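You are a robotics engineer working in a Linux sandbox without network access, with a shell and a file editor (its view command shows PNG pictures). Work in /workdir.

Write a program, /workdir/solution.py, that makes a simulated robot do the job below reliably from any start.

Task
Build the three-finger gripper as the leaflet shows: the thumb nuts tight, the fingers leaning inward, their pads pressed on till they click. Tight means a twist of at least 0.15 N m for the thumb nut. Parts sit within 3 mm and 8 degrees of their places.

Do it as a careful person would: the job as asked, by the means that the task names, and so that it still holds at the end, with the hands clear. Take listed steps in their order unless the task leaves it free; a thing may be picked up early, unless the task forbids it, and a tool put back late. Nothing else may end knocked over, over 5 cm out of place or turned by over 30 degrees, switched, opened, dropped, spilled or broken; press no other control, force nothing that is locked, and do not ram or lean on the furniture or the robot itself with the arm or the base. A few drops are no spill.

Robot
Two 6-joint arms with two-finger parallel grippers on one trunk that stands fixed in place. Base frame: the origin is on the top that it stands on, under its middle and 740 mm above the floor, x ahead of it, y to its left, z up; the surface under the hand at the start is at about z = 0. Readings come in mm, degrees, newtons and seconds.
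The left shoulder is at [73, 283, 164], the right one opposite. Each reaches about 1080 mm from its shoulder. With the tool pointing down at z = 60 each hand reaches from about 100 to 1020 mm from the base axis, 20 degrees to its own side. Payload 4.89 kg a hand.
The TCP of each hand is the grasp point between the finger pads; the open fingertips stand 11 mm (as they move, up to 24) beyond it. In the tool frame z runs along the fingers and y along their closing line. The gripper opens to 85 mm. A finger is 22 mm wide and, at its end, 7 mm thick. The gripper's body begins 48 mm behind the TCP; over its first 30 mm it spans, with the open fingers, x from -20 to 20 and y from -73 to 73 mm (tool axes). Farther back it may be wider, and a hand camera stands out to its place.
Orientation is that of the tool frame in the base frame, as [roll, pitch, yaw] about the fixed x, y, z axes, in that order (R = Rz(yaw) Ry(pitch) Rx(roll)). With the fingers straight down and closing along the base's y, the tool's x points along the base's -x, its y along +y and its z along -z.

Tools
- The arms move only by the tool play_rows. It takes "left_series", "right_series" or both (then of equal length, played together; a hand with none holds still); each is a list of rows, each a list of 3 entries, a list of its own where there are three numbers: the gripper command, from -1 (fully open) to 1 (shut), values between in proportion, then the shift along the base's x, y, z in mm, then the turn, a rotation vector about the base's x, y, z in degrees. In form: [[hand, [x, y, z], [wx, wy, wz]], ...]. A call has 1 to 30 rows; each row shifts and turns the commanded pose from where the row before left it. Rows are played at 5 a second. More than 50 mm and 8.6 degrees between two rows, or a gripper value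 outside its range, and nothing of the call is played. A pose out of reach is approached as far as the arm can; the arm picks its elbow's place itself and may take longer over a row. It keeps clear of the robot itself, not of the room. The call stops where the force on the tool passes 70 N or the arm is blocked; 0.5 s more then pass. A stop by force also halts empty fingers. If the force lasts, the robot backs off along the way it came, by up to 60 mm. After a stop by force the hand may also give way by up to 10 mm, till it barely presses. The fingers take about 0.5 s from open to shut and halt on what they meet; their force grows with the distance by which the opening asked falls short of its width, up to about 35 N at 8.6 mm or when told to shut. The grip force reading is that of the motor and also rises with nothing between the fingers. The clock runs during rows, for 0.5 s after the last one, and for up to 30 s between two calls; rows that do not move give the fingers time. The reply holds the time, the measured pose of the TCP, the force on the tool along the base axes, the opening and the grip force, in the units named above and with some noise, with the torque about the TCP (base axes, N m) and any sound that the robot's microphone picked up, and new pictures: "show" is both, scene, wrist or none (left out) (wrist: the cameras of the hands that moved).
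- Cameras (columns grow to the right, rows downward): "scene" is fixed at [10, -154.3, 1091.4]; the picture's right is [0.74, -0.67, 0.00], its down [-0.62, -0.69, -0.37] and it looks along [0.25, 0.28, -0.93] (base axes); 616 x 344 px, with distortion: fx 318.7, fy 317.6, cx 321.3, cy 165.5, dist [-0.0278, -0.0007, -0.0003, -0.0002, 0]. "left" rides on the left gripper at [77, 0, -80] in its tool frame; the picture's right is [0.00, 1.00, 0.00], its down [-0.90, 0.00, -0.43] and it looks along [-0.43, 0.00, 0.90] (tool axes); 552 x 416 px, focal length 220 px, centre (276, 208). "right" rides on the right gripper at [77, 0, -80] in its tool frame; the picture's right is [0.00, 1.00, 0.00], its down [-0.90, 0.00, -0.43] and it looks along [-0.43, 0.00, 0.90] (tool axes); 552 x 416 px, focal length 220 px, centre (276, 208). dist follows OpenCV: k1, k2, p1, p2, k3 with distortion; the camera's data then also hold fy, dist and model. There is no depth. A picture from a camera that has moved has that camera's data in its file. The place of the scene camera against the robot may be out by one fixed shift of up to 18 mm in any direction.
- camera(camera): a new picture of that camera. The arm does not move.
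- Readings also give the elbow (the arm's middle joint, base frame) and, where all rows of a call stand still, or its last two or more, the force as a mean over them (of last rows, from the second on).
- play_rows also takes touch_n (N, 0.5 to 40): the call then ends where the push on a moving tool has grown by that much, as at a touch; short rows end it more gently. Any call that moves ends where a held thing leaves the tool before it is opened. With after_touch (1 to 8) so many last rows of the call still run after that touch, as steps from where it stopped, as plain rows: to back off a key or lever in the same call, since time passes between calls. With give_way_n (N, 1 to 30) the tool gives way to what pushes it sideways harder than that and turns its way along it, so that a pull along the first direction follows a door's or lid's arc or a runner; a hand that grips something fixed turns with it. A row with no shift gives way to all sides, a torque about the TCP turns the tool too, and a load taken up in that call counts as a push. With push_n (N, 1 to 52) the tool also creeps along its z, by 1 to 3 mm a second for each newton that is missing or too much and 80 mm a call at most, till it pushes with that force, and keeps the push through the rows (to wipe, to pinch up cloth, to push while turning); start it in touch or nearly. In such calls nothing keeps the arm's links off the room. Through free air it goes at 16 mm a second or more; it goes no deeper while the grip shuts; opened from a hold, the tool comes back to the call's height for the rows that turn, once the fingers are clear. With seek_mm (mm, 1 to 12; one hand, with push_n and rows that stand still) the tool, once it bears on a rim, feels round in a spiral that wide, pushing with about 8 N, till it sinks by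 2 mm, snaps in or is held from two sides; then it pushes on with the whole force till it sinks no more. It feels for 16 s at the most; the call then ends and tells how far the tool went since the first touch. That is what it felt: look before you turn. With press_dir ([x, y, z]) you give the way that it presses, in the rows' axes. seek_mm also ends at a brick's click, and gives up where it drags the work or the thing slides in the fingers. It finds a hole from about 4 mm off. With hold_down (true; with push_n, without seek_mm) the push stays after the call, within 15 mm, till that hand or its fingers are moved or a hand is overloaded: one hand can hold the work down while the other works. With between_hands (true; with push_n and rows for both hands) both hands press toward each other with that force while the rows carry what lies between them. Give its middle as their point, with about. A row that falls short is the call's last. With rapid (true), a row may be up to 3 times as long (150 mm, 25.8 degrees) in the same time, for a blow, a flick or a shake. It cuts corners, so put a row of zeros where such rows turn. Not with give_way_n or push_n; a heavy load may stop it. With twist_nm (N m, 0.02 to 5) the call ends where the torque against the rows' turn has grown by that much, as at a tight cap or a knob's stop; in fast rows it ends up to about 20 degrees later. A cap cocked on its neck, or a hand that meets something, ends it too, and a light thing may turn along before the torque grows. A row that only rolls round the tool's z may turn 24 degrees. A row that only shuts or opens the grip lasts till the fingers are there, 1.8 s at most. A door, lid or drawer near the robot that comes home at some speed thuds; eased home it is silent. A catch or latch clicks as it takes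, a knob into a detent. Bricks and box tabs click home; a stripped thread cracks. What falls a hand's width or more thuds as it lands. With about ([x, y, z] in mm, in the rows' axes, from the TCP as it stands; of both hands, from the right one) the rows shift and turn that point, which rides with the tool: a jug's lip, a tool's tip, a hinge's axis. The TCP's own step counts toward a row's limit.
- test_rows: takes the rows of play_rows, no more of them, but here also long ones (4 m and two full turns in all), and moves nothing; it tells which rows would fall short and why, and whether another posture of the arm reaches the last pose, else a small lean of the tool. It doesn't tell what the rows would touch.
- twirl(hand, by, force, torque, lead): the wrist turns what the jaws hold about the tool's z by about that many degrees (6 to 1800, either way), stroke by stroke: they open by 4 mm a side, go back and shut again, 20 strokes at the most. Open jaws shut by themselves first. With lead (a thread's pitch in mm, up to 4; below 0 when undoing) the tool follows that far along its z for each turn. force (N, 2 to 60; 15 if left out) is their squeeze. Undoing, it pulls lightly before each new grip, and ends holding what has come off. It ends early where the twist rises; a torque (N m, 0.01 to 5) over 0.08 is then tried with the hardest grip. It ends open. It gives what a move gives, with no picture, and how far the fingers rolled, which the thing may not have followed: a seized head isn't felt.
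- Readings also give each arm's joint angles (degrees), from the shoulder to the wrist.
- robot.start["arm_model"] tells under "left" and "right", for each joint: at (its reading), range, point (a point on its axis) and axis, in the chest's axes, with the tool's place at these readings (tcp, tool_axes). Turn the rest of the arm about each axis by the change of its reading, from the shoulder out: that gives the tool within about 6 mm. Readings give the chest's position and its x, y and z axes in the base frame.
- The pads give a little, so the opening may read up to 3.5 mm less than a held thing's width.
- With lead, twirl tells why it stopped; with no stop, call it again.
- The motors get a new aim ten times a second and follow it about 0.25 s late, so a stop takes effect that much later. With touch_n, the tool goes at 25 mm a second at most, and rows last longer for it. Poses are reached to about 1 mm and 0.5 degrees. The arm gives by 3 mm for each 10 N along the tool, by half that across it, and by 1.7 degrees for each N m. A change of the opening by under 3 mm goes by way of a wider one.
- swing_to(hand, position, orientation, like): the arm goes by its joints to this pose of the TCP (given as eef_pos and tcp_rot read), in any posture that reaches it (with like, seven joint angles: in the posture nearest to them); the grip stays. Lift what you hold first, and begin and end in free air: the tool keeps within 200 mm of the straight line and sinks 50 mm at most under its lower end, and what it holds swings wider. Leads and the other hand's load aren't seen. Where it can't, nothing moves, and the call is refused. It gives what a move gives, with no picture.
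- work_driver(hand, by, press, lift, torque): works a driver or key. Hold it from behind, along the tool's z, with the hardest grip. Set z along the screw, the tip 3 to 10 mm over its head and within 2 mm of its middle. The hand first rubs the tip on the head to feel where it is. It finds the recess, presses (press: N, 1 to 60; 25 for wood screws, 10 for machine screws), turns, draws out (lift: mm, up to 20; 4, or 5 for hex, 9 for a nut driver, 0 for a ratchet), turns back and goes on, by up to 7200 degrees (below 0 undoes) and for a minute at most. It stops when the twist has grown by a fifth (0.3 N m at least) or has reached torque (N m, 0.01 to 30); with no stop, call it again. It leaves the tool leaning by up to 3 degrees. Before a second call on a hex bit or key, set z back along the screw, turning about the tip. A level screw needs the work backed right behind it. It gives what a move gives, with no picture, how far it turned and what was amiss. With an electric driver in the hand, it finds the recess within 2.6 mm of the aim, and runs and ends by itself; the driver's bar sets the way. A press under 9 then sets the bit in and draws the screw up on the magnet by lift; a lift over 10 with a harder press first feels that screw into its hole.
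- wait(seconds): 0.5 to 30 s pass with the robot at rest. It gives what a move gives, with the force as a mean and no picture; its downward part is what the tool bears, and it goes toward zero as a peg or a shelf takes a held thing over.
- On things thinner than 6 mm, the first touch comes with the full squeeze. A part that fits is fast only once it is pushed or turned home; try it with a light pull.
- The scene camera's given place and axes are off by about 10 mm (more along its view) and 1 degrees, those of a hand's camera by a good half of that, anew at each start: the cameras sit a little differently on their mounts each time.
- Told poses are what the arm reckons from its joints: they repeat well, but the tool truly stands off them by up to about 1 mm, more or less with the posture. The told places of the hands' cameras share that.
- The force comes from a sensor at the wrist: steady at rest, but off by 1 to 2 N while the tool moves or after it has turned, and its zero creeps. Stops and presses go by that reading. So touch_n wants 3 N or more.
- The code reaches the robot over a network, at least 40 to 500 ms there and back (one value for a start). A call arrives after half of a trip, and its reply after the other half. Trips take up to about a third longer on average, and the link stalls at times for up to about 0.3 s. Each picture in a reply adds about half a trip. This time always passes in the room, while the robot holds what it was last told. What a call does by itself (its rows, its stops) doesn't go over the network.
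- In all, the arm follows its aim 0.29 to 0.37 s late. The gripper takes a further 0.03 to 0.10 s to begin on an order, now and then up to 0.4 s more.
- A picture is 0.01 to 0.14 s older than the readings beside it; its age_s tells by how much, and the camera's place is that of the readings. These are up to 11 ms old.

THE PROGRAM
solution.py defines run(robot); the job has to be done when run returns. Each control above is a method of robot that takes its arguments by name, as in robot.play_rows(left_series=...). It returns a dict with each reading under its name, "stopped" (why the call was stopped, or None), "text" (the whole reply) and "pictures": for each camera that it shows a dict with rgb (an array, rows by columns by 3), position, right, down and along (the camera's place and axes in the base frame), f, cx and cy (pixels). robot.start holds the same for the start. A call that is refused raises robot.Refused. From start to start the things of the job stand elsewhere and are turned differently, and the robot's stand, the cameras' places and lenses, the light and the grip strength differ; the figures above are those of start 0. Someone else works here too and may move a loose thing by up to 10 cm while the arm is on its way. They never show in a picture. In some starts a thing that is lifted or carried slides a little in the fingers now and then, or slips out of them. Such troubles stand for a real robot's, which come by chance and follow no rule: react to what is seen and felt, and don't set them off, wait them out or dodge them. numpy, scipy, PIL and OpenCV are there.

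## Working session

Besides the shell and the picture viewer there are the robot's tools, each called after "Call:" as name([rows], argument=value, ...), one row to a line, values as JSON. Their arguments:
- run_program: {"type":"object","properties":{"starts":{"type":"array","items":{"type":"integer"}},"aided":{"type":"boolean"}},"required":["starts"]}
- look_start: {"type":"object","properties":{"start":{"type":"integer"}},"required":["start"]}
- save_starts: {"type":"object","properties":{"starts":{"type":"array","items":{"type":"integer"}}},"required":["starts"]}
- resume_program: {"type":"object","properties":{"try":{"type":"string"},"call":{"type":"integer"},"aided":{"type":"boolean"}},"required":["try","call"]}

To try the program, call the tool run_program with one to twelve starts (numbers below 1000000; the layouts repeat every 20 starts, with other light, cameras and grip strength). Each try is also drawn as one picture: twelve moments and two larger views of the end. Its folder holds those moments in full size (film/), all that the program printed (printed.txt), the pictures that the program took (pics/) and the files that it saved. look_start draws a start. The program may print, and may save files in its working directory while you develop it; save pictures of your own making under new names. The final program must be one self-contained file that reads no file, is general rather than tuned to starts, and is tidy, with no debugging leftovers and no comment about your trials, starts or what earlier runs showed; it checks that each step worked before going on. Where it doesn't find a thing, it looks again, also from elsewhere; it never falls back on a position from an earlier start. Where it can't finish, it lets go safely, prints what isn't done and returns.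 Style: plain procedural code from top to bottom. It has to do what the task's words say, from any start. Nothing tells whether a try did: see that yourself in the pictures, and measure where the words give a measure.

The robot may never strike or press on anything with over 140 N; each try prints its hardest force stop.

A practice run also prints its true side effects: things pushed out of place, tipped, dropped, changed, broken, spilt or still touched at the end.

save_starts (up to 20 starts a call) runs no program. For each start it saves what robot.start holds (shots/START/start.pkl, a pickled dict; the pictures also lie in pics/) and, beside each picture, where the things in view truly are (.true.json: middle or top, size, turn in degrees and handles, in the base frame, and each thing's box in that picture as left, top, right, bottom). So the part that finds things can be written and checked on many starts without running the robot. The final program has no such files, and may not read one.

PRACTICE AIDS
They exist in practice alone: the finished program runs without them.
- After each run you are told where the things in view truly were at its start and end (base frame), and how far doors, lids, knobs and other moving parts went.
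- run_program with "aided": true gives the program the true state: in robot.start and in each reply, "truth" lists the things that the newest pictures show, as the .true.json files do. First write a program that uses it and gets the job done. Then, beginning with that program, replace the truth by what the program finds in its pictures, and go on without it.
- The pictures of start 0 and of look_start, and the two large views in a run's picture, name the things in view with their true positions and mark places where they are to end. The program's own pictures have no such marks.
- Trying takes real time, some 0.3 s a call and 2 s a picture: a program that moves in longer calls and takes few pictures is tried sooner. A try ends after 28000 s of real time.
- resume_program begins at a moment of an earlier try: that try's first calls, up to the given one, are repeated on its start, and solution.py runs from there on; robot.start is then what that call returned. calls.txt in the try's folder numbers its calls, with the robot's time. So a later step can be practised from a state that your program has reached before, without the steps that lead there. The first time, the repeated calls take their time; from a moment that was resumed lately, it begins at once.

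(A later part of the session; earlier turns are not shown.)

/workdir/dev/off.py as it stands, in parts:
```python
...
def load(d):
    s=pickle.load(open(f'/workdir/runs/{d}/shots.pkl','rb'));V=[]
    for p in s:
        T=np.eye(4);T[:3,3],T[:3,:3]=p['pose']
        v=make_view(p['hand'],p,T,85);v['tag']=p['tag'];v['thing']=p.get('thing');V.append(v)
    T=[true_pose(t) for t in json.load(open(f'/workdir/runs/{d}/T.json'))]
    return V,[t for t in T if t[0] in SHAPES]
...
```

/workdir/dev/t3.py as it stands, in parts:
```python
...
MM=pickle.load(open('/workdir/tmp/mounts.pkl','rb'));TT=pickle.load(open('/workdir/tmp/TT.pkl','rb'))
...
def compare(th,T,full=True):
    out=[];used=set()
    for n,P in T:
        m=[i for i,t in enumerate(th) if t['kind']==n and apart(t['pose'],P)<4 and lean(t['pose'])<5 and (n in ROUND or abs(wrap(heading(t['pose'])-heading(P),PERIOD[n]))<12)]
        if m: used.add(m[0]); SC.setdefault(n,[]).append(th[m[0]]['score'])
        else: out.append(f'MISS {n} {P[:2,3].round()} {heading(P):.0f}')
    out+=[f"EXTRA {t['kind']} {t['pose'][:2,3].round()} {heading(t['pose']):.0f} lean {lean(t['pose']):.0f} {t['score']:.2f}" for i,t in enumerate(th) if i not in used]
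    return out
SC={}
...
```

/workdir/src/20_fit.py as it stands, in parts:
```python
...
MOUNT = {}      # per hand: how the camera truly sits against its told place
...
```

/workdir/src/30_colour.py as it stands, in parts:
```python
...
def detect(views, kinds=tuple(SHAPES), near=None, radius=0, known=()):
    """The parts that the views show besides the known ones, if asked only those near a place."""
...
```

```bash
cd /workdir; ls -R src dev tmp | head -80; cat src/10_shapes.py
```

```text
dev:
base.py
e1.py
e2.py
e3.py
e4.py
e5.py
e6.py
e7.py
g1.py
g2.py
geo.py
mont.py
off.py
t1.py
t2.py
t3.py

src:
10_shapes.py
20_fit.py
30_colour.py

tmp:
TT.pkl
a.png
b.png
mounts.pkl
par.pkl
sc0.png
sc12.png
sc18.png
sc6.png
"""Builds the three-finger gripper in the leaflet's order.

Lengths are in mm and angles in degrees. A pose is a 4 x 4 matrix. A part's own frame has
its origin in the middle of its foot and z up when it stands as it is fitted.
"""
import functools
import math

import cv2
import numpy as np
from scipy import ndimage
from scipy.spatial import ConvexHull
from scipy.spatial.transform import Rotation


# ---------------------------------------------------------------- poses

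def shift(x=0.0, y=0.0, z=0.0):
    pose = np.eye(4)
    pose[:3, 3] = x, y, z
    return pose


def turn(x=0.0, y=0.0, z=0.0):
    pose = np.eye(4)
    pose[:3, :3] = cv2.Rodrigues(np.radians([x, y, z]))[0]
    return pose


def turn_of(pose):
    return Rotation.from_matrix(pose[:3, :3]).as_rotvec(degrees=True)


def inverse(pose):
    return np.linalg.inv(pose)


def apply(pose, points):
    return np.asarray(points, float) @ pose[:3, :3].T + pose[:3, 3]


def unit(vectors):
    return vectors / (np.linalg.norm(vectors, axis=-1, keepdims=True) + 1e-12)


def wrap(angle, period=360):
    return (angle + period / 2) % period - period / 2


def heading(pose):
    return math.degrees(math.atan2(pose[1, 0], pose[0, 0]))


def lean(pose):
    return math.degrees(math.acos(np.clip(pose[2, 2], -1, 1)))


def apart(a, b):
    return math.hypot(a[0, 3] - b[0, 3], a[1, 3] - b[1, 3])


# ---------------------------------------------------------------- the kit

def rod(z0, z1, radius, top=None, x=0, angle=0, cut=False):
    """An upright cylinder or cone."""
    return dict(round=True, z=(z0, z1), size=np.array([radius, top or radius], float),
                pose=turn(z=angle) @ shift(x), cut=cut)


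def block(z0, z1, foot, top=None, angle=0, cut=False):
    """A block between two rectangles, each given as (least x, greatest x, half width)."""
    return dict(round=False, z=(z0, z1), size=np.array([foot, top or foot], float),
                pose=turn(z=angle), cut=cut)


STUDS = (0, 120, 240)
SLOTS = (60, 180, 300)
SHAPES = {
    'housing': [rod(0, 52, 56), rod(12, 52, 22.5, cut=True)]
    + [block(40, 52, (15, 52, 8.5), angle=a, cut=True) for a in SLOTS]
    + [rod(52, 69, 2.4, x=44, angle=a) for a in STUDS],
    'liner': [rod(0, 28, 21.8), rod(0, 28, 19.1, cut=True)],
    'piston': [rod(0, 14, 18.4), rod(14, 28, 8), rod(28, 52.3, 4.9)],
    'cone': [rod(0, 3, 16), rod(3, 9, 16, 10), rod(9, 23.6, 10), rod(0, 23.6, 5.6, cut=True)],
    'jaw': [block(0, 12, (-17, 17, 8)), block(12, 32, (3.6, 15.6, 4.9))],
    'plate': [rod(0, 5, 33), rod(5, 18.8, 14.4)]
    + [block(0, 5, (20, 44, 10.5), angle=a) for a in STUDS]
    + [rod(0, 5, 10.5, x=44, angle=a) for a in STUDS]
    + [rod(0, 5, 3.6, x=44, angle=a, cut=True) for a in STUDS] + [rod(0, 18.8, 11, cut=True)],
    'nut': [rod(0, 5, 6.5), rod(5, 18, 10.2), rod(0, 18, 3.3, cut=True)],
    'finger': [block(0, 17, (-10, 10, 9)), block(17, 38, (-10, 10, 7), (7, 21, 7)),
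               block(38, 43, (7, 21, 7)), rod(43, 52, 3, x=14)],
    'pad': [rod(0, 17.5, 8.4), rod(17.5, 19, 8.4, 7), rod(0, 10, 3.5, cut=True)],
}
ROUND = ('liner', 'piston', 'cone', 'nut', 'pad')
PERIOD = {'housing': 120, 'plate': 120, 'jaw': 360, 'finger': 360}


def inside(kind, points):
    solid = np.zeros(points.shape[:-1], bool)
    for piece in SHAPES[kind]:
        z0, z1 = piece['z']
        level = (points[..., 2] >= z0) & (points[..., 2] <= z1)
        x, y, z = apply(inverse(piece['pose']), points[level]).T
        foot, top = piece['size']
        size = foot + np.multiply.outer((z - z0) / (z1 - z0), top - foot)
        if piece['round']:
            level[level] = np.hypot(x, y) <= size
        else:
            level[level] = (x >= size[:, 0]) & (x <= size[:, 1]) & (abs(y) <= size[:, 2])
        solid[level] = not piece['cut']
    return solid


def line(a, b):
    """Points along a straight edge, each followed by the edge's direction."""
    count = max(2, int(np.linalg.norm(b - a) / 1.3))
    points = a + np.outer((np.arange(count) + 0.5) / count, b - a)
    return np.hstack([points, np.tile(unit(b - a), (count, 1))])


def solid_share(kind, edge):
    """How much of a tiny ring round each edge point lies within the part."""
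    across = unit(np.cross(edge[:, 3:], [0.31, 0.47, 0.83]))
    angles = np.arange(24)[:, None, None] * np.pi / 12
    ring = across * np.cos(angles) + np.cross(edge[:, 3:], across) * np.sin(angles)
    return inside(kind, edge[:, :3] + 0.15 * ring).mean(0)


@functools.cache
def creases(kind):
    edges = []
    for piece in SHAPES[kind]:
        corners = []
        for z, size in zip(piece['z'], piece['size']):
            if piece['round']:
                a = np.linspace(0, 2 * np.pi, max(12, int(4.8 * size)), endpoint=False)
                circle = np.c_[size * np.cos(a), size * np.sin(a), z + 0 * a] + piece['pose'][:3, 3]
                edges.append(np.c_[circle, -np.sin(a), np.cos(a), 0 * a])
            else:
                x0, x1, y = size
                corners.append(apply(piece['pose'], [[x0, -y, z], [x1, -y, z], [x1, y, z], [x0, y, z]]))
                edges += [line(corners[-1][i - 1], corners[-1][i]) for i in range(4)]
        edges += [line(a, b) for a, b in zip(*corners)]
    edge = np.vstack(edges)
    share = solid_share(kind, edge)
    return edge[(share > 0.05) & (share < 0.95) & (abs(share - 0.5) > 0.05)]


def outline(kind, eye):
    """The edges that an eye at this place in the part's frame sees."""
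    flanks = [np.empty((0, 6))]
    for piece in SHAPES[kind]:
        (z0, z1), (foot, top), axis = piece['z'], piece['size'], piece['pose'][:3, 3]
        if not piece['round'] or piece['cut']:
            continue
        x, y, z = eye - axis
        graze = (foot + (top - foot) * (z - z0) / (z1 - z0)) / (math.hypot(x, y) + 1e-9)
        for side in (-1, 1) if abs(graze) < 1 else ():
            a = math.atan2(y, x) + side * math.acos(graze)
            out = np.array([math.cos(a), math.sin(a), 0])
            flanks.append(line(axis + foot * out + [0, 0, z0], axis + top * out + [0, 0, z1]))
    flank = np.vstack(flanks)
    edge = np.vstack([creases(kind), flank[solid_share(kind, flank) < 0.8]])
    steps = np.r_[0.6:6:0.8, 6:70:2][:, None, None]
    return edge[~inside(kind, edge[:, :3] + steps * unit(eye - edge[:, :3])).any(0)]


def grain(kind):
    return {'housing': 2.5, 'plate': 1.6}.get(kind, 1.0)


@functools.cache
def skin(kind):
    """Points all over the part's surface, and the outward normals there."""
    step = grain(kind)
    low, high = creases(kind)[:, :3].min(0), creases(kind)[:, :3].max(0)
    axes = [np.arange(a - 2.5 * step, b + 3 * step, step) for a, b in zip(low, high)]
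    grid = np.stack(np.meshgrid(*axes, indexing='ij'), -1)
    solid = inside(kind, grid)
    surface = solid & ~ndimage.binary_erosion(solid, np.ones((3, 3, 3)))
    slope = np.stack(np.gradient(ndimage.gaussian_filter(solid.astype(float), 0.7)), -1)
    return grid[surface], -unit(slope[surface])


@functools.cache
def middle(kind):
    """The centre of mass."""
    low, high = creases(kind)[:, :3].min(0), creases(kind)[:, :3].max(0)
    grid = np.stack(np.meshgrid(*np.linspace(low, high, 40).T), -1)
    return grid[inside(kind, grid)].mean(0) * [kind in ('jaw', 'finger'), 0, 1]


@functools.cache
def rests(kind):
    """The poses in which the part can lie on a table, its middle over the origin; upright first."""
    faces = ConvexHull(creases(kind)[:, :3] - middle(kind)).equations
    downs = [np.array([0.0, 0.0, -1.0])]
    for face in faces[np.argsort(-faces[:, 3])] if kind != 'housing' else ():
        down = np.array([np.hypot(*face[:2]), 0, face[2]]) if kind in ROUND else face[:3]
        stays = (faces[:, :3] @ (-face[3] * face[:3]) + faces[:, 3]).max() < 0.1
        alike = kind == 'liner' and down[2] > 0.9 or kind == 'plate' and down[2] < 0.99
        if stays and not alike and max(down @ other for other in downs) < 0.98:
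            downs.append(down)
    poses = []
    for down in downs:
        pose = np.eye(4)
        pose[:3, :3] = Rotation.align_vectors([[0, 0, -1]], [down])[0].as_matrix()
        pose = pose @ shift(*-middle(kind))
        poses.append(shift(z=-apply(pose, creases(kind)[:, :3])[:, 2].min()) @ pose)
    return poses
```

```bash
cd /workdir; cat src/20_fit.py; cat src/30_colour.py
```

```text
# ---------------------------------------------------------------- fitting shapes to pictures

MOUNT = {}      # per hand: how the camera truly sits against its told place


def make_view(hand, picture, tool, opening):
    told = np.eye(4)
    told[:3] = np.c_[picture['right'], picture['down'], picture['along'], picture['position']]
    rgb = np.asarray(picture['rgb'])
    view = dict(hand=hand, told=told, tool=tool, opening=opening, rgb=rgb, f=picture['f'],
                centre=np.array([picture['cx'], picture['cy']]) - 0.5,
                tone=cv2.GaussianBlur(16 * np.sqrt(rgb.astype(np.float32)), (0, 0), 0.7))
    view['free'] = in_sight(view)
    view['colours'] = sort_colours(view)
    return view


def nudge(x):
    return shift(*x[:3]) @ turn(*x[3:6])


def camera(view):
    return view['told'] @ MOUNT[view['hand']]


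def project(view, points, eye=None):
    local = apply(inverse(camera(view) if eye is None else eye), points)
    return local[..., :2] / np.maximum(local[..., 2:], 1) * view['f'] + view['centre']


def on_plane(view, pixels, z):
    eye = camera(view)
    flat = (np.asarray(pixels, float) - view['centre']) / view['f']
    rays = flat @ eye[:3, :2].T + eye[:3, 2]
    return eye[:3, 3] + rays * (z - eye[2, 3]) / np.minimum(rays[..., 2:], -0.05)


def tip_reach(opening):
    """How far the fingertips stand beyond the TCP."""
    return math.sqrt(57.5 ** 2 - (opening / 2 - 5.5) ** 2) - 33


def in_sight(view):
    """The pixels that the hand's own fingers do not cover."""
    mask = np.ones(view['rgb'].shape[:2], np.uint8)
    gap, tip = view['opening'] / 2 - 1, tip_reach(view['opening']) + 1.5
    for side in (-1, 1):
        for depth, inner, outer, z0, z1 in ((12, gap, gap + 17, tip, tip - 42),
                                            (21, gap + 4, gap + 36, tip - 36, tip - 60),
                                            (22, 0, 76, -48, -60), (21, gap + 4, 76, tip - 50, -60)):
            corners = [[x, side * y, z] for x in (-depth, depth) for y in (inner, outer) for z in (z0, z1)]
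            pixels = project(view, apply(view['tool'], corners))
            cv2.fillConvexPoly(mask, cv2.convexHull(np.round(pixels).astype(np.int32)), 0)
    mask[:3] = mask[-3:] = mask[:, :3] = mask[:, -3:] = 0
    return mask


def sample(image, pixels, how=cv2.INTER_LINEAR):
    return cv2.remap(image, pixels.astype(np.float32), None, how)


def find_edges(view, kind, pose, reach, others=()):
    """For each visible edge point of the shape: the picture's edge within reach pixels of it."""
    eye = camera(view)[:3, 3]
    edge = outline(kind, apply(inverse(pose), eye))
    points = apply(pose, edge[:, :3])
    pixels = project(view, points)
    seen = sample(view['free'], pixels[None], cv2.INTER_NEAREST)[0] > 0
    rays = points + np.r_[1.5:70:1.5][:, None, None] * unit(eye - points)
    for other, place in others:
        seen &= ~inside(other, apply(inverse(place), rays)).any(0)
    if seen.sum() < 8:
        return None
    edge, pixels = edge[seen], pixels[seen]
    along = project(view, apply(pose, edge[:, :3] + 0.1 * edge[:, 3:])) - pixels
    length = np.linalg.norm(along, axis=1)
    along = unit(along)
    normal = along[:, ::-1] * [1, -1]
    steps = np.arange(-reach - 1, reach + 1.01, 0.5)
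    across = pixels[:, None] + normal[:, None] * steps[:, None]
    profile = sum(sample(view['tone'], across + k * along[:, None], cv2.INTER_CUBIC) for k in (-1, 0, 1)) / 3
    slope = np.linalg.norm(profile[:, 2:] - profile[:, :-2], axis=2)
    before, here, after, steps = slope[:, :-2], slope[:, 1:-1], slope[:, 2:], steps[2:-2]
    peaks = here * (here >= before) * (here >= after)
    best = np.arange(len(edge)), (peaks * np.exp(-(steps / reach) ** 2)).argmax(1)
    bend = np.minimum(before[best] - 2 * here[best] + after[best], -1e-6)
    offset = steps[best[1]] + 0.25 * np.clip((before[best] - after[best]) / bend, -1, 1)
    return dict(view=view, points=edge[:, :3], normal=normal, offset=offset,
                found=pixels + normal * offset[:, None], length=length / length.max(),
                strength=np.clip((peaks[best] - 2) / 12, 0, 1))


def fit(group, views, slack, reaches=(4, 3, 2, 1.5), frame=None, others=(), mount_slack=(0,) * 6):
    """Moves a rigid group of (kind, pose) onto the edges in the views.

    slack tells how far it may well be off along and about the axes of frame; others may hide it.
    With mount_slack the seat of the camera is corrected too. Gives the motion and the share of
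    the edges that were found.
    """
    frame = shift(*group[0][1][:3, 3]) if frame is None else frame
    scale = np.r_[slack, mount_slack]
    free, x = np.flatnonzero(scale), np.zeros(12)
    seats, motion = dict(MOUNT), np.eye(4)

    def misses(x):
        change = frame @ nudge(x[:6]) @ inverse(motion @ frame)
        return np.concatenate([
            ((project(m['view'], apply(change, m['points']),
                      m['view']['told'] @ seats[m['view']['hand']] @ nudge(x[6:]))
              - m['found']) * m['normal']).sum(1) for m in matches])

    for reach in reaches:
        moved = [(kind, motion @ pose) for kind, pose in group]
        matches = [find_edges(view, *member, reach, moved[:i] + moved[i + 1:] + list(others))
                   for view in views for i, member in enumerate(moved)]
        matches = [m for m in matches if m]
        if not matches:
            return motion, 0.0
        strength = np.concatenate([m['strength'] for m in matches])
        length = np.concatenate([m['length'] for m in matches])
        miss = misses(x)
        slopes = np.array([misses(x + 1e-3 * np.eye(12)[i]) - miss for i in free]).T / 1e-3
        step = np.zeros(len(free))
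        for _ in range(10):
            weight = strength * length / (1 + ((miss + slopes @ step) / (0.3 * reach)) ** 2)
            system = slopes.T @ (slopes * weight[:, None]) + np.diag(scale[free] ** -2.0)
            step = -np.linalg.solve(system, slopes.T @ (weight * miss) + x[free] / scale[free] ** 2)
        x[free] += step
        motion = frame @ nudge(x[:6]) @ inverse(frame)
        MOUNT[views[0]['hand']] = seats[views[0]['hand']] @ nudge(x[6:])
    close = np.exp(-((miss + slopes @ step) / 1.2) ** 2)
    return motion, float(np.average(close * np.minimum(2 * strength, 1), weights=length))


# ---------------------------------------------------------------- finding parts on the table

TABLE, GREY, BLACK, BRASS, ORANGE, BLUE, HIDDEN = range(7)
# Per kind: its colour, and the one that shade, gloss or blur may turn that into.
PAINT = {'housing': (GREY, BLACK), 'piston': (GREY, BLACK), 'finger': (GREY, HIDDEN),
         'cone': (BLACK, GREY), 'jaw': (BLACK, GREY), 'liner': (BRASS, BLACK),
         'nut': (BRASS, BLACK), 'pad': (ORANGE, BRASS), 'plate': (BLUE, BLACK)}
ON_TABLE = (4, 4, 0, 0, 0, 8)


def against_table(view):
    """Per pixel: brightness, redness and blueness (logarithmic) less those of the table nearby."""
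    logs = np.log(cv2.GaussianBlur(view['rgb'].astype(np.float32), (0, 0), 0.7) + 12)
    tint = np.dstack([logs[..., 1], logs[..., 0] - logs[..., 1], logs[..., 2] - logs[..., 1]])
    coarse = cv2.resize(tint, None, fx=0.25, fy=0.25, interpolation=cv2.INTER_AREA)
    free = cv2.resize(view['free'], coarse.shape[1::-1], interpolation=cv2.INTER_NEAREST) > 0
    light, red, blue = coarse.transpose(2, 0, 1)
    green = free & (red < -0.08) & (red + blue < -0.18) & (abs(red - blue) < 0.35) & (light > 3.9)
    table = np.median(coarse[green if green.any() else free], axis=0) + 0 * coarse
    for spread, margin in ((25, 0.11), (14, 0.07), (8, 0.05)):
        off = coarse - table
        plain = (free & (np.hypot(off[..., 1], off[..., 2]) < margin) & (abs(off[..., 0]) < 5 * margin))
        plain = plain.astype(np.float32)
        table += (cv2.GaussianBlur(off * plain[..., None], (0, 0), spread)
                  / (cv2.GaussianBlur(plain, (0, 0), spread)[..., None] + 0.02))
    return tint - cv2.resize(table, tint.shape[1::-1])


def sort_colours(view):
    light, red, blue = against_table(view).transpose(2, 0, 1)
    colours = np.full(light.shape, TABLE, np.uint8)
    colours[0.83 * red + 0.55 * blue > 0.11] = GREY
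    colours[light + 0.6 * np.clip(red - blue, -0.05, 0.1) < -0.56] = BLACK
    colours[(blue < -0.1) & (red - blue > 0.22)] = BRASS
    colours[red > 0.48] = ORANGE
    colours[(blue > 0.15) & (blue - red > 0.33)] = BLUE
    colours[view['free'] == 0] = HIDDEN
    return colours


def overlap(view, kind, pose, search=0):
    """Lays the shape's shadow picture over the colours, shifted by up to search mm.

    Gives the pose that matches best, and how many pixels speak for and against it.
    """
    points, normals = skin(kind)
    points, normals = apply(pose, points), normals @ pose[:3, :3].T
    eye = camera(view)
    depth = (points - eye[:3, 3]) @ eye[:3, 2]
    rays = unit(points - eye[:3, 3])
    mirrored = rays[:, 2] - 2 * (rays * normals).sum(1) * normals[:, 2]
    paint, shade = PAINT[kind]
    shows_paint = (mirrored > 0.2) | (paint != GREY)    # bare metal may mirror the table
    per_mm = view['f'] / max(depth.min(), 30)
    cell = max(1.0, 1.4 * grain(kind) * per_mm)
    rim, wander = max(3, round(7 * per_mm / cell)), round(search * per_mm / cell)
    cells = np.round(project(view, points) / cell).astype(int)
    corner = cells.min(0) - rim
    columns, rows = (cells - corner).T
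    zones = np.zeros((rows.max() + rim + 1, columns.max() + rim + 1), np.uint8)
    order = np.argsort(-depth)
    zones[rows[order], columns[order]] = 1 + shows_paint[order]
    gap = cv2.distanceTransform((zones == 0).astype(np.uint8), cv2.DIST_L2, 3)
    grid = np.indices(np.add(zones.shape, 2 * wander)).transpose(1, 2, 0)[..., ::-1]
    colours = cv2.remap(view['colours'], ((grid + corner - wander) * cell).astype(np.float32), None,
                        cv2.INTER_NEAREST, borderValue=HIDDEN)

    def count(weights, zone):
        return cv2.matchTemplate(weights.astype(np.float32), zone.astype(np.float32), cv2.TM_CCORR)

    wrong = ((colours != paint) & (colours != HIDDEN)) * np.where(colours == shade, 0.3, 1)
    pro = count(colours == paint, zones > 0)
    contra = count(wrong, zones == 2) + count(colours == paint, (gap > 1.5) & (gap <= rim))
    contra += count((colours != paint) & (colours != HIDDEN) & (colours != TABLE), 0.3 * (zones == 1))
    best = np.unravel_index((pro / (pro + contra + 5)).argmax(), pro.shape)
    centre = points[shows_paint].mean(0) if shows_paint.any() else points.mean(0)
    there = on_plane(view, project(view, centre) + cell * (np.array(best[::-1]) - wander), centre[2])
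    return shift(*(there - centre)) @ pose, float(pro[best]), float(contra[best])


def view_worth(view, point):
    """How well a view shows a place; 0 where it does not."""
    ring = point + 14 * np.array([[1, 0, 0], [-1, 0, 0], [0, 1, 0], [0, -1, 0], [0, 0, 1.5]])
    ray = camera(view)[:3, 3] - point
    if not sample(view['free'], project(view, ring)[None], cv2.INTER_NEAREST).all():
        return 0.0
    return 100 * ray[2] ** 2 / np.linalg.norm(ray) ** 3


def judge(kind, pose, views):
    """Refines a supposed part in the views that show it best; gives it with a score up to 1."""
    centre = apply(pose, middle(kind))
    ranked = sorted(((view_worth(view, centre), i) for i, view in enumerate(views)), reverse=True)
    views = [views[i] for worth, i in ranked[:3] if worth > 0.35 * ranked[0][0]]
    if not views:
        return dict(kind=kind, pose=pose, score=0.0)
    motion, share = fit([(kind, pose)], views, ON_TABLE, (4, 2.5, 1.5))
    pro, contra = np.sum([overlap(view, kind, motion @ pose)[1:] for view in views], axis=0)
    return dict(kind=kind, pose=motion @ pose, score=math.sqrt(share) * pro / (pro + contra + 5))


def blobs(view):
    """Patches of a part's colour and size that lie on the table."""
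    found = []
    for paint in (GREY, BLACK, BRASS, ORANGE, BLUE):
        mask = (view['colours'] == paint).astype(np.uint8)
        mask = cv2.morphologyEx(mask, cv2.MORPH_OPEN, np.ones((2, 2) if paint == BRASS else (3, 3)))
        number, labels, boxes, centres = cv2.connectedComponentsWithStats(mask)
        for i in range(1, number):
            x, y, width, height, pixels = boxes[i]
            point = on_plane(view, centres[i], 15)
            area = pixels * (apply(inverse(camera(view)), point)[2] / view['f']) ** 2
            window = np.s_[max(0, y - 5):y + height + 5, max(0, x - 5):x + width + 5]
            gap = cv2.distanceTransform((labels[window] != i).astype(np.uint8), cv2.DIST_L2, 3)
            around = view['colours'][window][(gap > 2) & (gap <= 5)]
            worth = view_worth(view, point)
            if pixels >= 16 and 90 < area < 30000 and worth > 0.09 and np.mean(around == TABLE) > 0.35:
                found.append(dict(view=view, paint=paint, pixel=centres[i], point=point, area=area,
                                  worth=worth))
    return found


def identify(blob, views, kinds):
    """The part, in whatever way it lies, that explains a blob best."""
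    view, guesses = blob['view'], []
    for kind in kinds:
        least, most = {'housing': (4500, 30000), 'plate': (1500, 9000)}.get(kind, (0, 3500))
        if PAINT[kind][0] != blob['paint'] and (kind, blob['paint']) != ('jaw', GREY):
            continue
        for rest in rests(kind) if least < blob['area'] < most else ():
            x, y, _ = on_plane(view, blob['pixel'], 0.7 * apply(rest, creases(kind)[:, :3])[:, 2].max())
            period = 1 if kind in ROUND and abs(rest[2, 2]) > 0.99 else PERIOD.get(kind, 360)
            tries = [overlap(view, kind, shift(x, y) @ turn(z=yaw) @ rest, 12)
                     for yaw in range(0, period, 15 if period == 360 else 10)]
            tries = sorted(((pro / (pro + contra + 5), pose) for pose, pro, contra in tries),
                           key=lambda entry: -entry[0])
            keep = 12 if kind == 'housing' else 5 if lean(rest) < 1 else 2
            guesses += [(match, kind, pose) for match, pose in tries[:keep]]
    bar = max([0.3] + [match - 0.22 for match, _, _ in guesses])
    things = [judge(kind, pose, views) for match, kind, pose in guesses if match > bar]
    return max(things, key=belief, default=None)


def belief(thing):
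    """Parts that stand upright get the benefit of the doubt."""
    return thing['score'] - 0.08 * (lean(thing['pose']) > 5)


def covers(thing, blob):
    pixels = project(blob['view'], apply(thing['pose'], creases(thing['kind'])[:, :3]))
    hull = cv2.convexHull(pixels.astype(np.float32))
    return cv2.pointPolygonTest(hull, tuple(map(float, blob['pixel'])), True) > -2


def centre_of(thing):
    return apply(thing['pose'], middle(thing['kind']))


def detect(views, kinds=tuple(SHAPES), near=None, radius=0, known=()):
    """The parts that the views show besides the known ones, if asked only those near a place."""
    things = []
    for blob in sorted((blob for view in views for blob in blobs(view)),
                       key=lambda blob: -blob['worth'] - (blob['area'] > 4500)):
        if near is not None and np.linalg.norm((blob['point'] - near)[:2]) > radius:
            continue
        if any(covers(thing, blob) for thing in [*known, *things] if thing['score'] > 0.55):
            continue
        thing = identify(blob, views, kinds)
        if thing and belief(thing) > 0.36:
            things.append(thing)
    kept = []
    for thing in sorted(things, key=lambda thing: -belief(thing) - (thing['kind'] == 'housing')):
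        if all(np.linalg.norm((centre_of(thing) - centre_of(other))[:2])
               > {'housing': 62, 'plate': 36}.get(other['kind'], 17) for other in [*known, *kept]):
            kept.append(thing)
    return kept
```

```bash
cd /workdir; cat dev/off.py dev/t3.py dev/base.py dev/mont.py; cat dev/t1.py
```

```text
# offline helpers
import glob,json,pickle,sys,time
sys.path.insert(0,'/workdir/dev')
from mont import mont
for _f in sorted(glob.glob('/workdir/src/*.py')): exec(compile(open(_f).read(),_f,'exec'))
np.set_printoptions(precision=2,suppress=True,linewidth=200)
def true_pose(t):
    n=t['name'].split()[-1]; P=shift(t['centre'][0],t['centre'][1],t['foot_top_z'][0])@turn(z=t['yaw'])
    return n,P@{'housing':shift(-16.3,1.8)@turn(z=-30),'plate':shift(0,-9.7)@turn(z=-30),'jaw':turn(z=-90),'finger':turn(z=90)@shift(-5.5)}.get(n,np.eye(4))
def load(d):
    s=pickle.load(open(f'/workdir/runs/{d}/shots.pkl','rb'));V=[]
    for p in s:
        T=np.eye(4);T[:3,3],T[:3,:3]=p['pose']
        v=make_view(p['hand'],p,T,85);v['tag']=p['tag'];v['thing']=p.get('thing');V.append(v)
    T=[true_pose(t) for t in json.load(open(f'/workdir/runs/{d}/T.json'))]
    return V,[t for t in T if t[0] in SHAPES]
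def overlay(v,items,size=300,r=None,c=None):
    us=[project(v,apply(P,outline(k,apply(inverse(P),camera(v)[:3,3]))[:,:3])) for k,P in items]
    u=np.vstack(us) if us else np.zeros((0,2))
    if c is None: c=(u.min(0)+u.max(0))/2
    r=r or (u.max(0)-u.min(0)).max()/2+10;sc=size/2/r
    M=np.array([[sc,0,size/2-sc*c[0]],[0,sc,size/2-sc*c[1]]])
    im=(255*(v['rgb']/255.)**.7).astype(np.uint8); m=in_sight(v); im[(m==0)&(cv2.dilate(m,np.ones((3,3)))>0)]=(255,255,0)
    im=cv2.warpAffine(im,M,(size,size),flags=cv2.INTER_CUBIC)
    for a in u: cv2.circle(im,tuple(np.round(M@[*a,1]).astype(int).tolist()),1 if size>250 else 0,(255,0,0),-1)
    return im
def vec(M): return np.r_[M[:3,3],turn_of(M)]
STARTS=[0,3,5,7,9,11,12,18]
from off import *
MM=pickle.load(open('/workdir/tmp/mounts.pkl','rb'));TT=pickle.load(open('/workdir/tmp/TT.pkl','rb'))
for k in SHAPES: print(k,[tuple(np.round(-r[2,:3],2).tolist()) for r in rests(k)])
def compare(th,T,full=True):
    out=[];used=set()
    for n,P in T:
        m=[i for i,t in enumerate(th) if t['kind']==n and apart(t['pose'],P)<4 and lean(t['pose'])<5 and (n in ROUND or abs(wrap(heading(t['pose'])-heading(P),PERIOD[n]))<12)]
        if m: used.add(m[0]); SC.setdefault(n,[]).append(th[m[0]]['score'])
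        else: out.append(f'MISS {n} {P[:2,3].round()} {heading(P):.0f}')
    out+=[f"EXTRA {t['kind']} {t['pose'][:2,3].round()} {heading(t['pose']):.0f} lean {lean(t['pose']):.0f} {t['score']:.2f}" for i,t in enumerate(th) if i not in used]
    return out
SC={}
if __name__=='__main__':
  for s in STARTS:
    MOUNT.update(MM[s]);V,T=load(f'009_start{s}');t=time.time()
    th=detect([v for v in V if v['tag']=='survey'])
    print(s,len(T),round(time.time()-t,1),*compare(th,T),sep='\n   ')
  for k,v in SC.items(): print(k,np.percentile(v,[0,10,50,100]))
import math, pickle, json
import numpy as np
import cv2
from scipy.spatial.transform import Rotation as Rot

S = {}
def note(r):
    S['r'] = r
    return r
def pose(h):
    r = S['r']
    return np.array(r[h + '_eef_pos'], float), Rot.from_euler('xyz', r[h + '_tcp_rot'], degrees=True).as_matrix()
def rz(a):
    return Rot.from_euler('z', a, degrees=True).as_matrix()
def down(yaw, tilt=0):
    return rz(yaw) @ Rot.from_euler('y', -tilt, degrees=True).as_matrix() @ np.diag([-1., 1, -1])
def rows_to(p0, R0, p1, R1, g, step=45, turn=8):
    w = Rot.from_matrix(R1 @ R0.T).as_rotvec(degrees=True)
    d = np.array(p1, float) - p0
    n = max(1, math.ceil(np.linalg.norm(d) / step), math.ceil(np.linalg.norm(w) / turn))
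    return [[g, list(map(float, d / n)), list(map(float, w / n))]] * n
def play(h, rows, **kw):
    for i in range(0, len(rows), 30):
        r = note(S['robot'].play_rows(**{h + '_series': rows[i:i + 30]}, **kw))
        if r['stopped']:
            print('STOP', r['stopped'])
            break
    return r
def go(h, p, R=None, g=None, step=45, **kw):
    p0, R0 = pose(h)
    if g is not None: S[h + 'g'] = g
    return play(h, rows_to(p0, R0, p, R0 if R is None else R, S[h + 'g'], step), **kw)
def begin(robot):
    S['robot'] = robot; S['r'] = robot.start; S['leftg'] = S['rightg'] = -1; S['shots'] = []
def snap(h, tag=''):
    r = S['robot'].camera(camera=h)
    pic = r['pictures'][h]
    pic['tag'] = tag; pic['hand'] = h
    if h != 'scene': pic['pose'] = pose(h)
    pic['truth'] = r.get('truth')
    S['shots'].append(pic)
    return r
def dump():
    pickle.dump(S['shots'], open('shots.pkl', 'wb'))
CAM = np.array([77., 0, -80]); ALONG = np.array([-0.4313, 0, 0.9022])
def view(h, target, yaw, tilt, dist, tag=''):
    R = down(yaw, tilt)
    p = np.array(target) - R @ (CAM + ALONG * dist)
    go(h, p, R)
    return snap(h, tag)
import pickle,sys,cv2,numpy as np
def mont(ims,out,cols=3,sc=1.0):
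    ims=[cv2.resize(i,None,fx=sc,fy=sc,interpolation=cv2.INTER_CUBIC) for i in ims]
    while len(ims)%cols: ims.append(ims[0]*0)
    cv2.imwrite(out,np.vstack([np.hstack(ims[j:j+cols]) for j in range(0,len(ims),cols)])[:,:,::-1])
from off import *
MM={}
for s in STARTS:
    V,T=load(f'009_start{s}');H=[P for n,P in T if n=='housing'][0]
    for h in('left','right'):
        MOUNT[h]=np.eye(4);vs=[v for v in V if v['tag']=='housing' and v['hand']==h];t=time.time()
        P,q=fit('housing',H,vs,(5,5,0,0,0,5),(16,12,12,8,8,6,4,3,2,1.5),mount_slack=(5,5,5,.5,.5,.5))
        print(s,h,vec(MOUNT[h]),vec(inverse(H)@P),round(q,2),round(time.time()-t,2))
    MM[s]=dict(MOUNT)
pickle.dump(MM,open('/workdir/tmp/mounts.pkl','wb'))
```

```bash
cd /workdir; sed -i "s/return dict(view=view, points=edge\[:, :3\], normal/return dict(view=view, points=points[seen], normal/" src/20_fit.py; cd dev; cat > t3b.py <<'E'
from t3 import *
import cProfile,pstats
s=int(sys.argv[1])
MOUNT.update(MM[s]);V,T=load(f'009_start{s}');t=time.time()
pr=cProfile.Profile();pr.enable()
th=detect([v for v in V if v['tag']=='survey'])
pr.disable()
print(s,len(T),round(time.time()-t,1),*compare(th,T),sep='\n   ')
for k,v in SC.items(): print(k,np.round(v,2))
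pstats.Stats(pr).sort_stats('cumtime').print_stats(14)
E
python3 t3b.py 0 | cut -c1-200
```

```text
housing [(-0.0, -0.0, -1.0)]
liner [(-0.0, -0.0, -1.0), (1.0, -0.0, -0.0)]
piston [(-0.0, -0.0, -1.0), (0.94, -0.0, 0.33), (1.0, -0.0, -0.0), (0.0, -0.0, 1.0)]
cone [(-0.0, -0.0, -1.0), (0.96, -0.0, 0.28), (0.0, -0.0, 1.0)]
jaw [(-0.0, -0.0, -1.0), (-0.0, 1.0, -0.0), (-0.0, -1.0, -0.0), (1.0, -0.0, -0.0), (-0.7, -0.0, 0.72), (-1.0, -0.0, -0.0)]
plate [(-0.0, -0.0, -1.0), (0.0, -0.0, 1.0)]
nut [(-0.0, -0.0, -1.0), (0.0, -0.0, 1.0), (1.0, -0.0, -0.0), (0.8, -0.0, -0.6)]
finger [(-0.0, -0.0, -1.0), (-0.0, -1.0, 0.08), (-0.0, 1.0, 0.08), (0.96, -0.0, -0.28), (-0.86, -0.0, 0.51)]
pad [(-0.0, -0.0, -1.0), (1.0, -0.0, -0.0), (0.0, -0.0, 1.0), (0.73, -0.0, 0.68)]
0
   16
   31.2
   MISS finger [105.  -4.] 131
   EXTRA pad [ 272. -410.] 0 lean 0 0.76
   EXTRA finger [99.  1.] 131 lean 0 0.74
   EXTRA jaw [ 562. -499.] -71 lean 0 0.48
   EXTRA finger [249.  48.] 14 lean 0 0.44
housing [0.76]
liner [0.6]
piston [0.77]
cone [0.59]
plate [0.81]
jaw [0.54 0.45 0.48]
finger [0.66 0.68]
nut [0.76 0.74 0.78]
pad [0.66 0.71]
         6154944 function calls in 31.225 seconds

   Ordered by: cumulative time
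   List reduced from 232 to 14 due to restriction <14>

   ncalls  tottime  percall  cumtime  percall filename:lineno(function)
        1    0.002    0.002   31.225   31.225 /workdir/src/30_colour.py:159(detect)
       43    0.093    0.002   31.107    0.723 /workdir/src/30_colour.py:123(identify)
     8682    2.651    0.000   18.174    0.002 /workdir/src/30_colour.py:41(overlap)
      551    0.026    0.000   15.023    0.027 /workdir/src/30_colour.py:90(judge)
      548    0.489    0.001   12.349    0.023 /workdir/src/20_fit.py:93(fit)
     4086    1.042    0.000    9.854    0.002 /workdir/src/20_fit.py:62(find_edges)
    34728    0.068    0.000    9.838    0.000 /workdir/src/30_colour.py:68(count)
    34728    9.671    0.000    9.671    0.000 {matchTemplate}
     4086    0.798    0.000    6.228    0.002 /workdir/src/10_shapes.py:150(outline)
     8181    2.735    0.000    4.046    0.000 /workdir/src/10_shapes.py:99(inside)
    47176    0.870    0.000    2.402    0.000 /workdir/src/20_fit.py:26(project)
   141750    2.343    0.000    2.343    0.000 {method 'reduce' of 'numpy.ufunc' objects}
   111081    1.697    0.000    1.726    0.000 /workdir/src/10_shapes.py:38(apply)
    83919    0.102    0.000    1.555    0.000 /workdir/src/10_shapes.py:34(inverse)
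```

```bash
cd /workdir/dev; cat > t3b.py <<'E'
from t3 import *
cv2.setNumThreads(1)
for s in map(int,sys.argv[1:]):
    MOUNT.update(MM[s]);V,T=load(f'009_start{s}');t=time.time();SC.clear()
    th=detect([v for v in V if v['tag']=='survey'])
    print(s,len(T),round(time.time()-t,1),*compare(th,T),{k:np.round(v,2).tolist() for k,v in SC.items()},sep='\n   ')
E
sed -i '/^for k in SHAPES: print/d' t3.py
export OMP_NUM_THREADS=1 OPENBLAS_NUM_THREADS=1; (python3 t3b.py 3 5 7 > /tmp/o1 & python3 t3b.py 9 11 12 18 > /tmp/o2; wait); cat /tmp/o1 /tmp/o2
```

```text
3
   16
   19.4
   EXTRA pad [ 543. -371.] 0 lean 0 0.72
   EXTRA jaw [ 693. -592.] 39 lean 90 0.48
   EXTRA piston [413. -33.] 0 lean 0 0.39
   EXTRA jaw [ 662. -502.] -79 lean 0 0.39
   {'housing': [0.83], 'liner': [0.72], 'piston': [0.81], 'cone': [0.61], 'plate': [0.77], 'jaw': [0.56, 0.58, 0.6], 'finger': [0.65, 0.75, 0.64], 'nut': [0.82, 0.86, 0.85], 'pad': [0.74, 0.72]}
5
   15
   29.5
   EXTRA housing [554. 191.] 88 lean 0 0.45
   EXTRA pad [444.  -3.] 0 lean 0 0.78
   EXTRA jaw [208. 356.] -45 lean 0 0.69
   EXTRA finger [245.  -0.] -5 lean 0 0.49
   {'housing': [0.81], 'liner': [0.78], 'piston': [0.83], 'cone': [0.73], 'plate': [0.85], 'jaw': [0.58, 0.63], 'finger': [0.78, 0.82, 0.78], 'nut': [0.86, 0.85, 0.8], 'pad': [0.73, 0.76]}
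7
   16
   33.5
   EXTRA pad [ 235. -376.] 0 lean 0 0.72
   EXTRA jaw [ 612. -500.] -87 lean 0 0.49
   EXTRA finger [275.  -3.] -65 lean 0 0.39
   {'housing': [0.82], 'liner': [0.65], 'piston': [0.87], 'cone': [0.72], 'plate': [0.86], 'jaw': [0.63, 0.68, 0.67], 'finger': [0.72, 0.81, 0.79], 'nut': [0.89, 0.86, 0.86], 'pad': [0.76, 0.77]}
9
   16
   18.7
   EXTRA pad [ 135. -164.] 0 lean 0 0.73
   EXTRA finger [302. -48.] -48 lean 0 0.47
   EXTRA finger [ 621. -572.] -112 lean 0 0.41
   EXTRA piston [ 632. -571.] -55 lean 90 0.44
   {'housing': [0.85], 'liner': [0.8], 'piston': [0.87], 'cone': [0.75], 'plate': [0.83], 'jaw': [0.73, 0.8, 0.76], 'finger': [0.8, 0.8, 0.66], 'nut': [0.83, 0.81, 0.74], 'pad': [0.73, 0.78]}
11
   17
   19.7
   EXTRA piston [ 684. -534.] -178 lean 109 0.45
   {'housing': [0.78], 'liner': [0.73], 'piston': [0.8], 'plate': [0.81], 'jaw': [0.75, 0.76, 0.77], 'finger': [0.75, 0.62, 0.78], 'nut': [0.87, 0.89, 0.76], 'pad': [0.72, 0.72, 0.68], 'cone': [0.74]}
12
   16
   31.0
   EXTRA pad [ 308. -172.] 0 lean 0 0.68
   EXTRA jaw [ 688. -529.] 75 lean 0 0.39
   EXTRA jaw [ 661. -450.] -99 lean 0 0.38
   EXTRA piston [ 683. -577.] 176 lean 109 0.44
   {'housing': [0.75], 'liner': [0.69], 'piston': [0.79], 'cone': [0.59], 'plate': [0.81], 'jaw': [0.59, 0.6, 0.56], 'finger': [0.71, 0.73, 0.59], 'nut': [0.74, 0.81, 0.74], 'pad': [0.59, 0.58]}
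18
   17
   24.0
   EXTRA jaw [ 619. -506.] -81 lean 0 0.37
   {'liner': [0.68], 'piston': [0.74], 'cone': [0.73], 'plate': [0.77], 'jaw': [0.6, 0.74, 0.57], 'finger': [0.74, 0.73, 0.8], 'nut': [0.76, 0.74, 0.77], 'pad': [0.68, 0.72, 0.68], 'housing': [0.77]}
```

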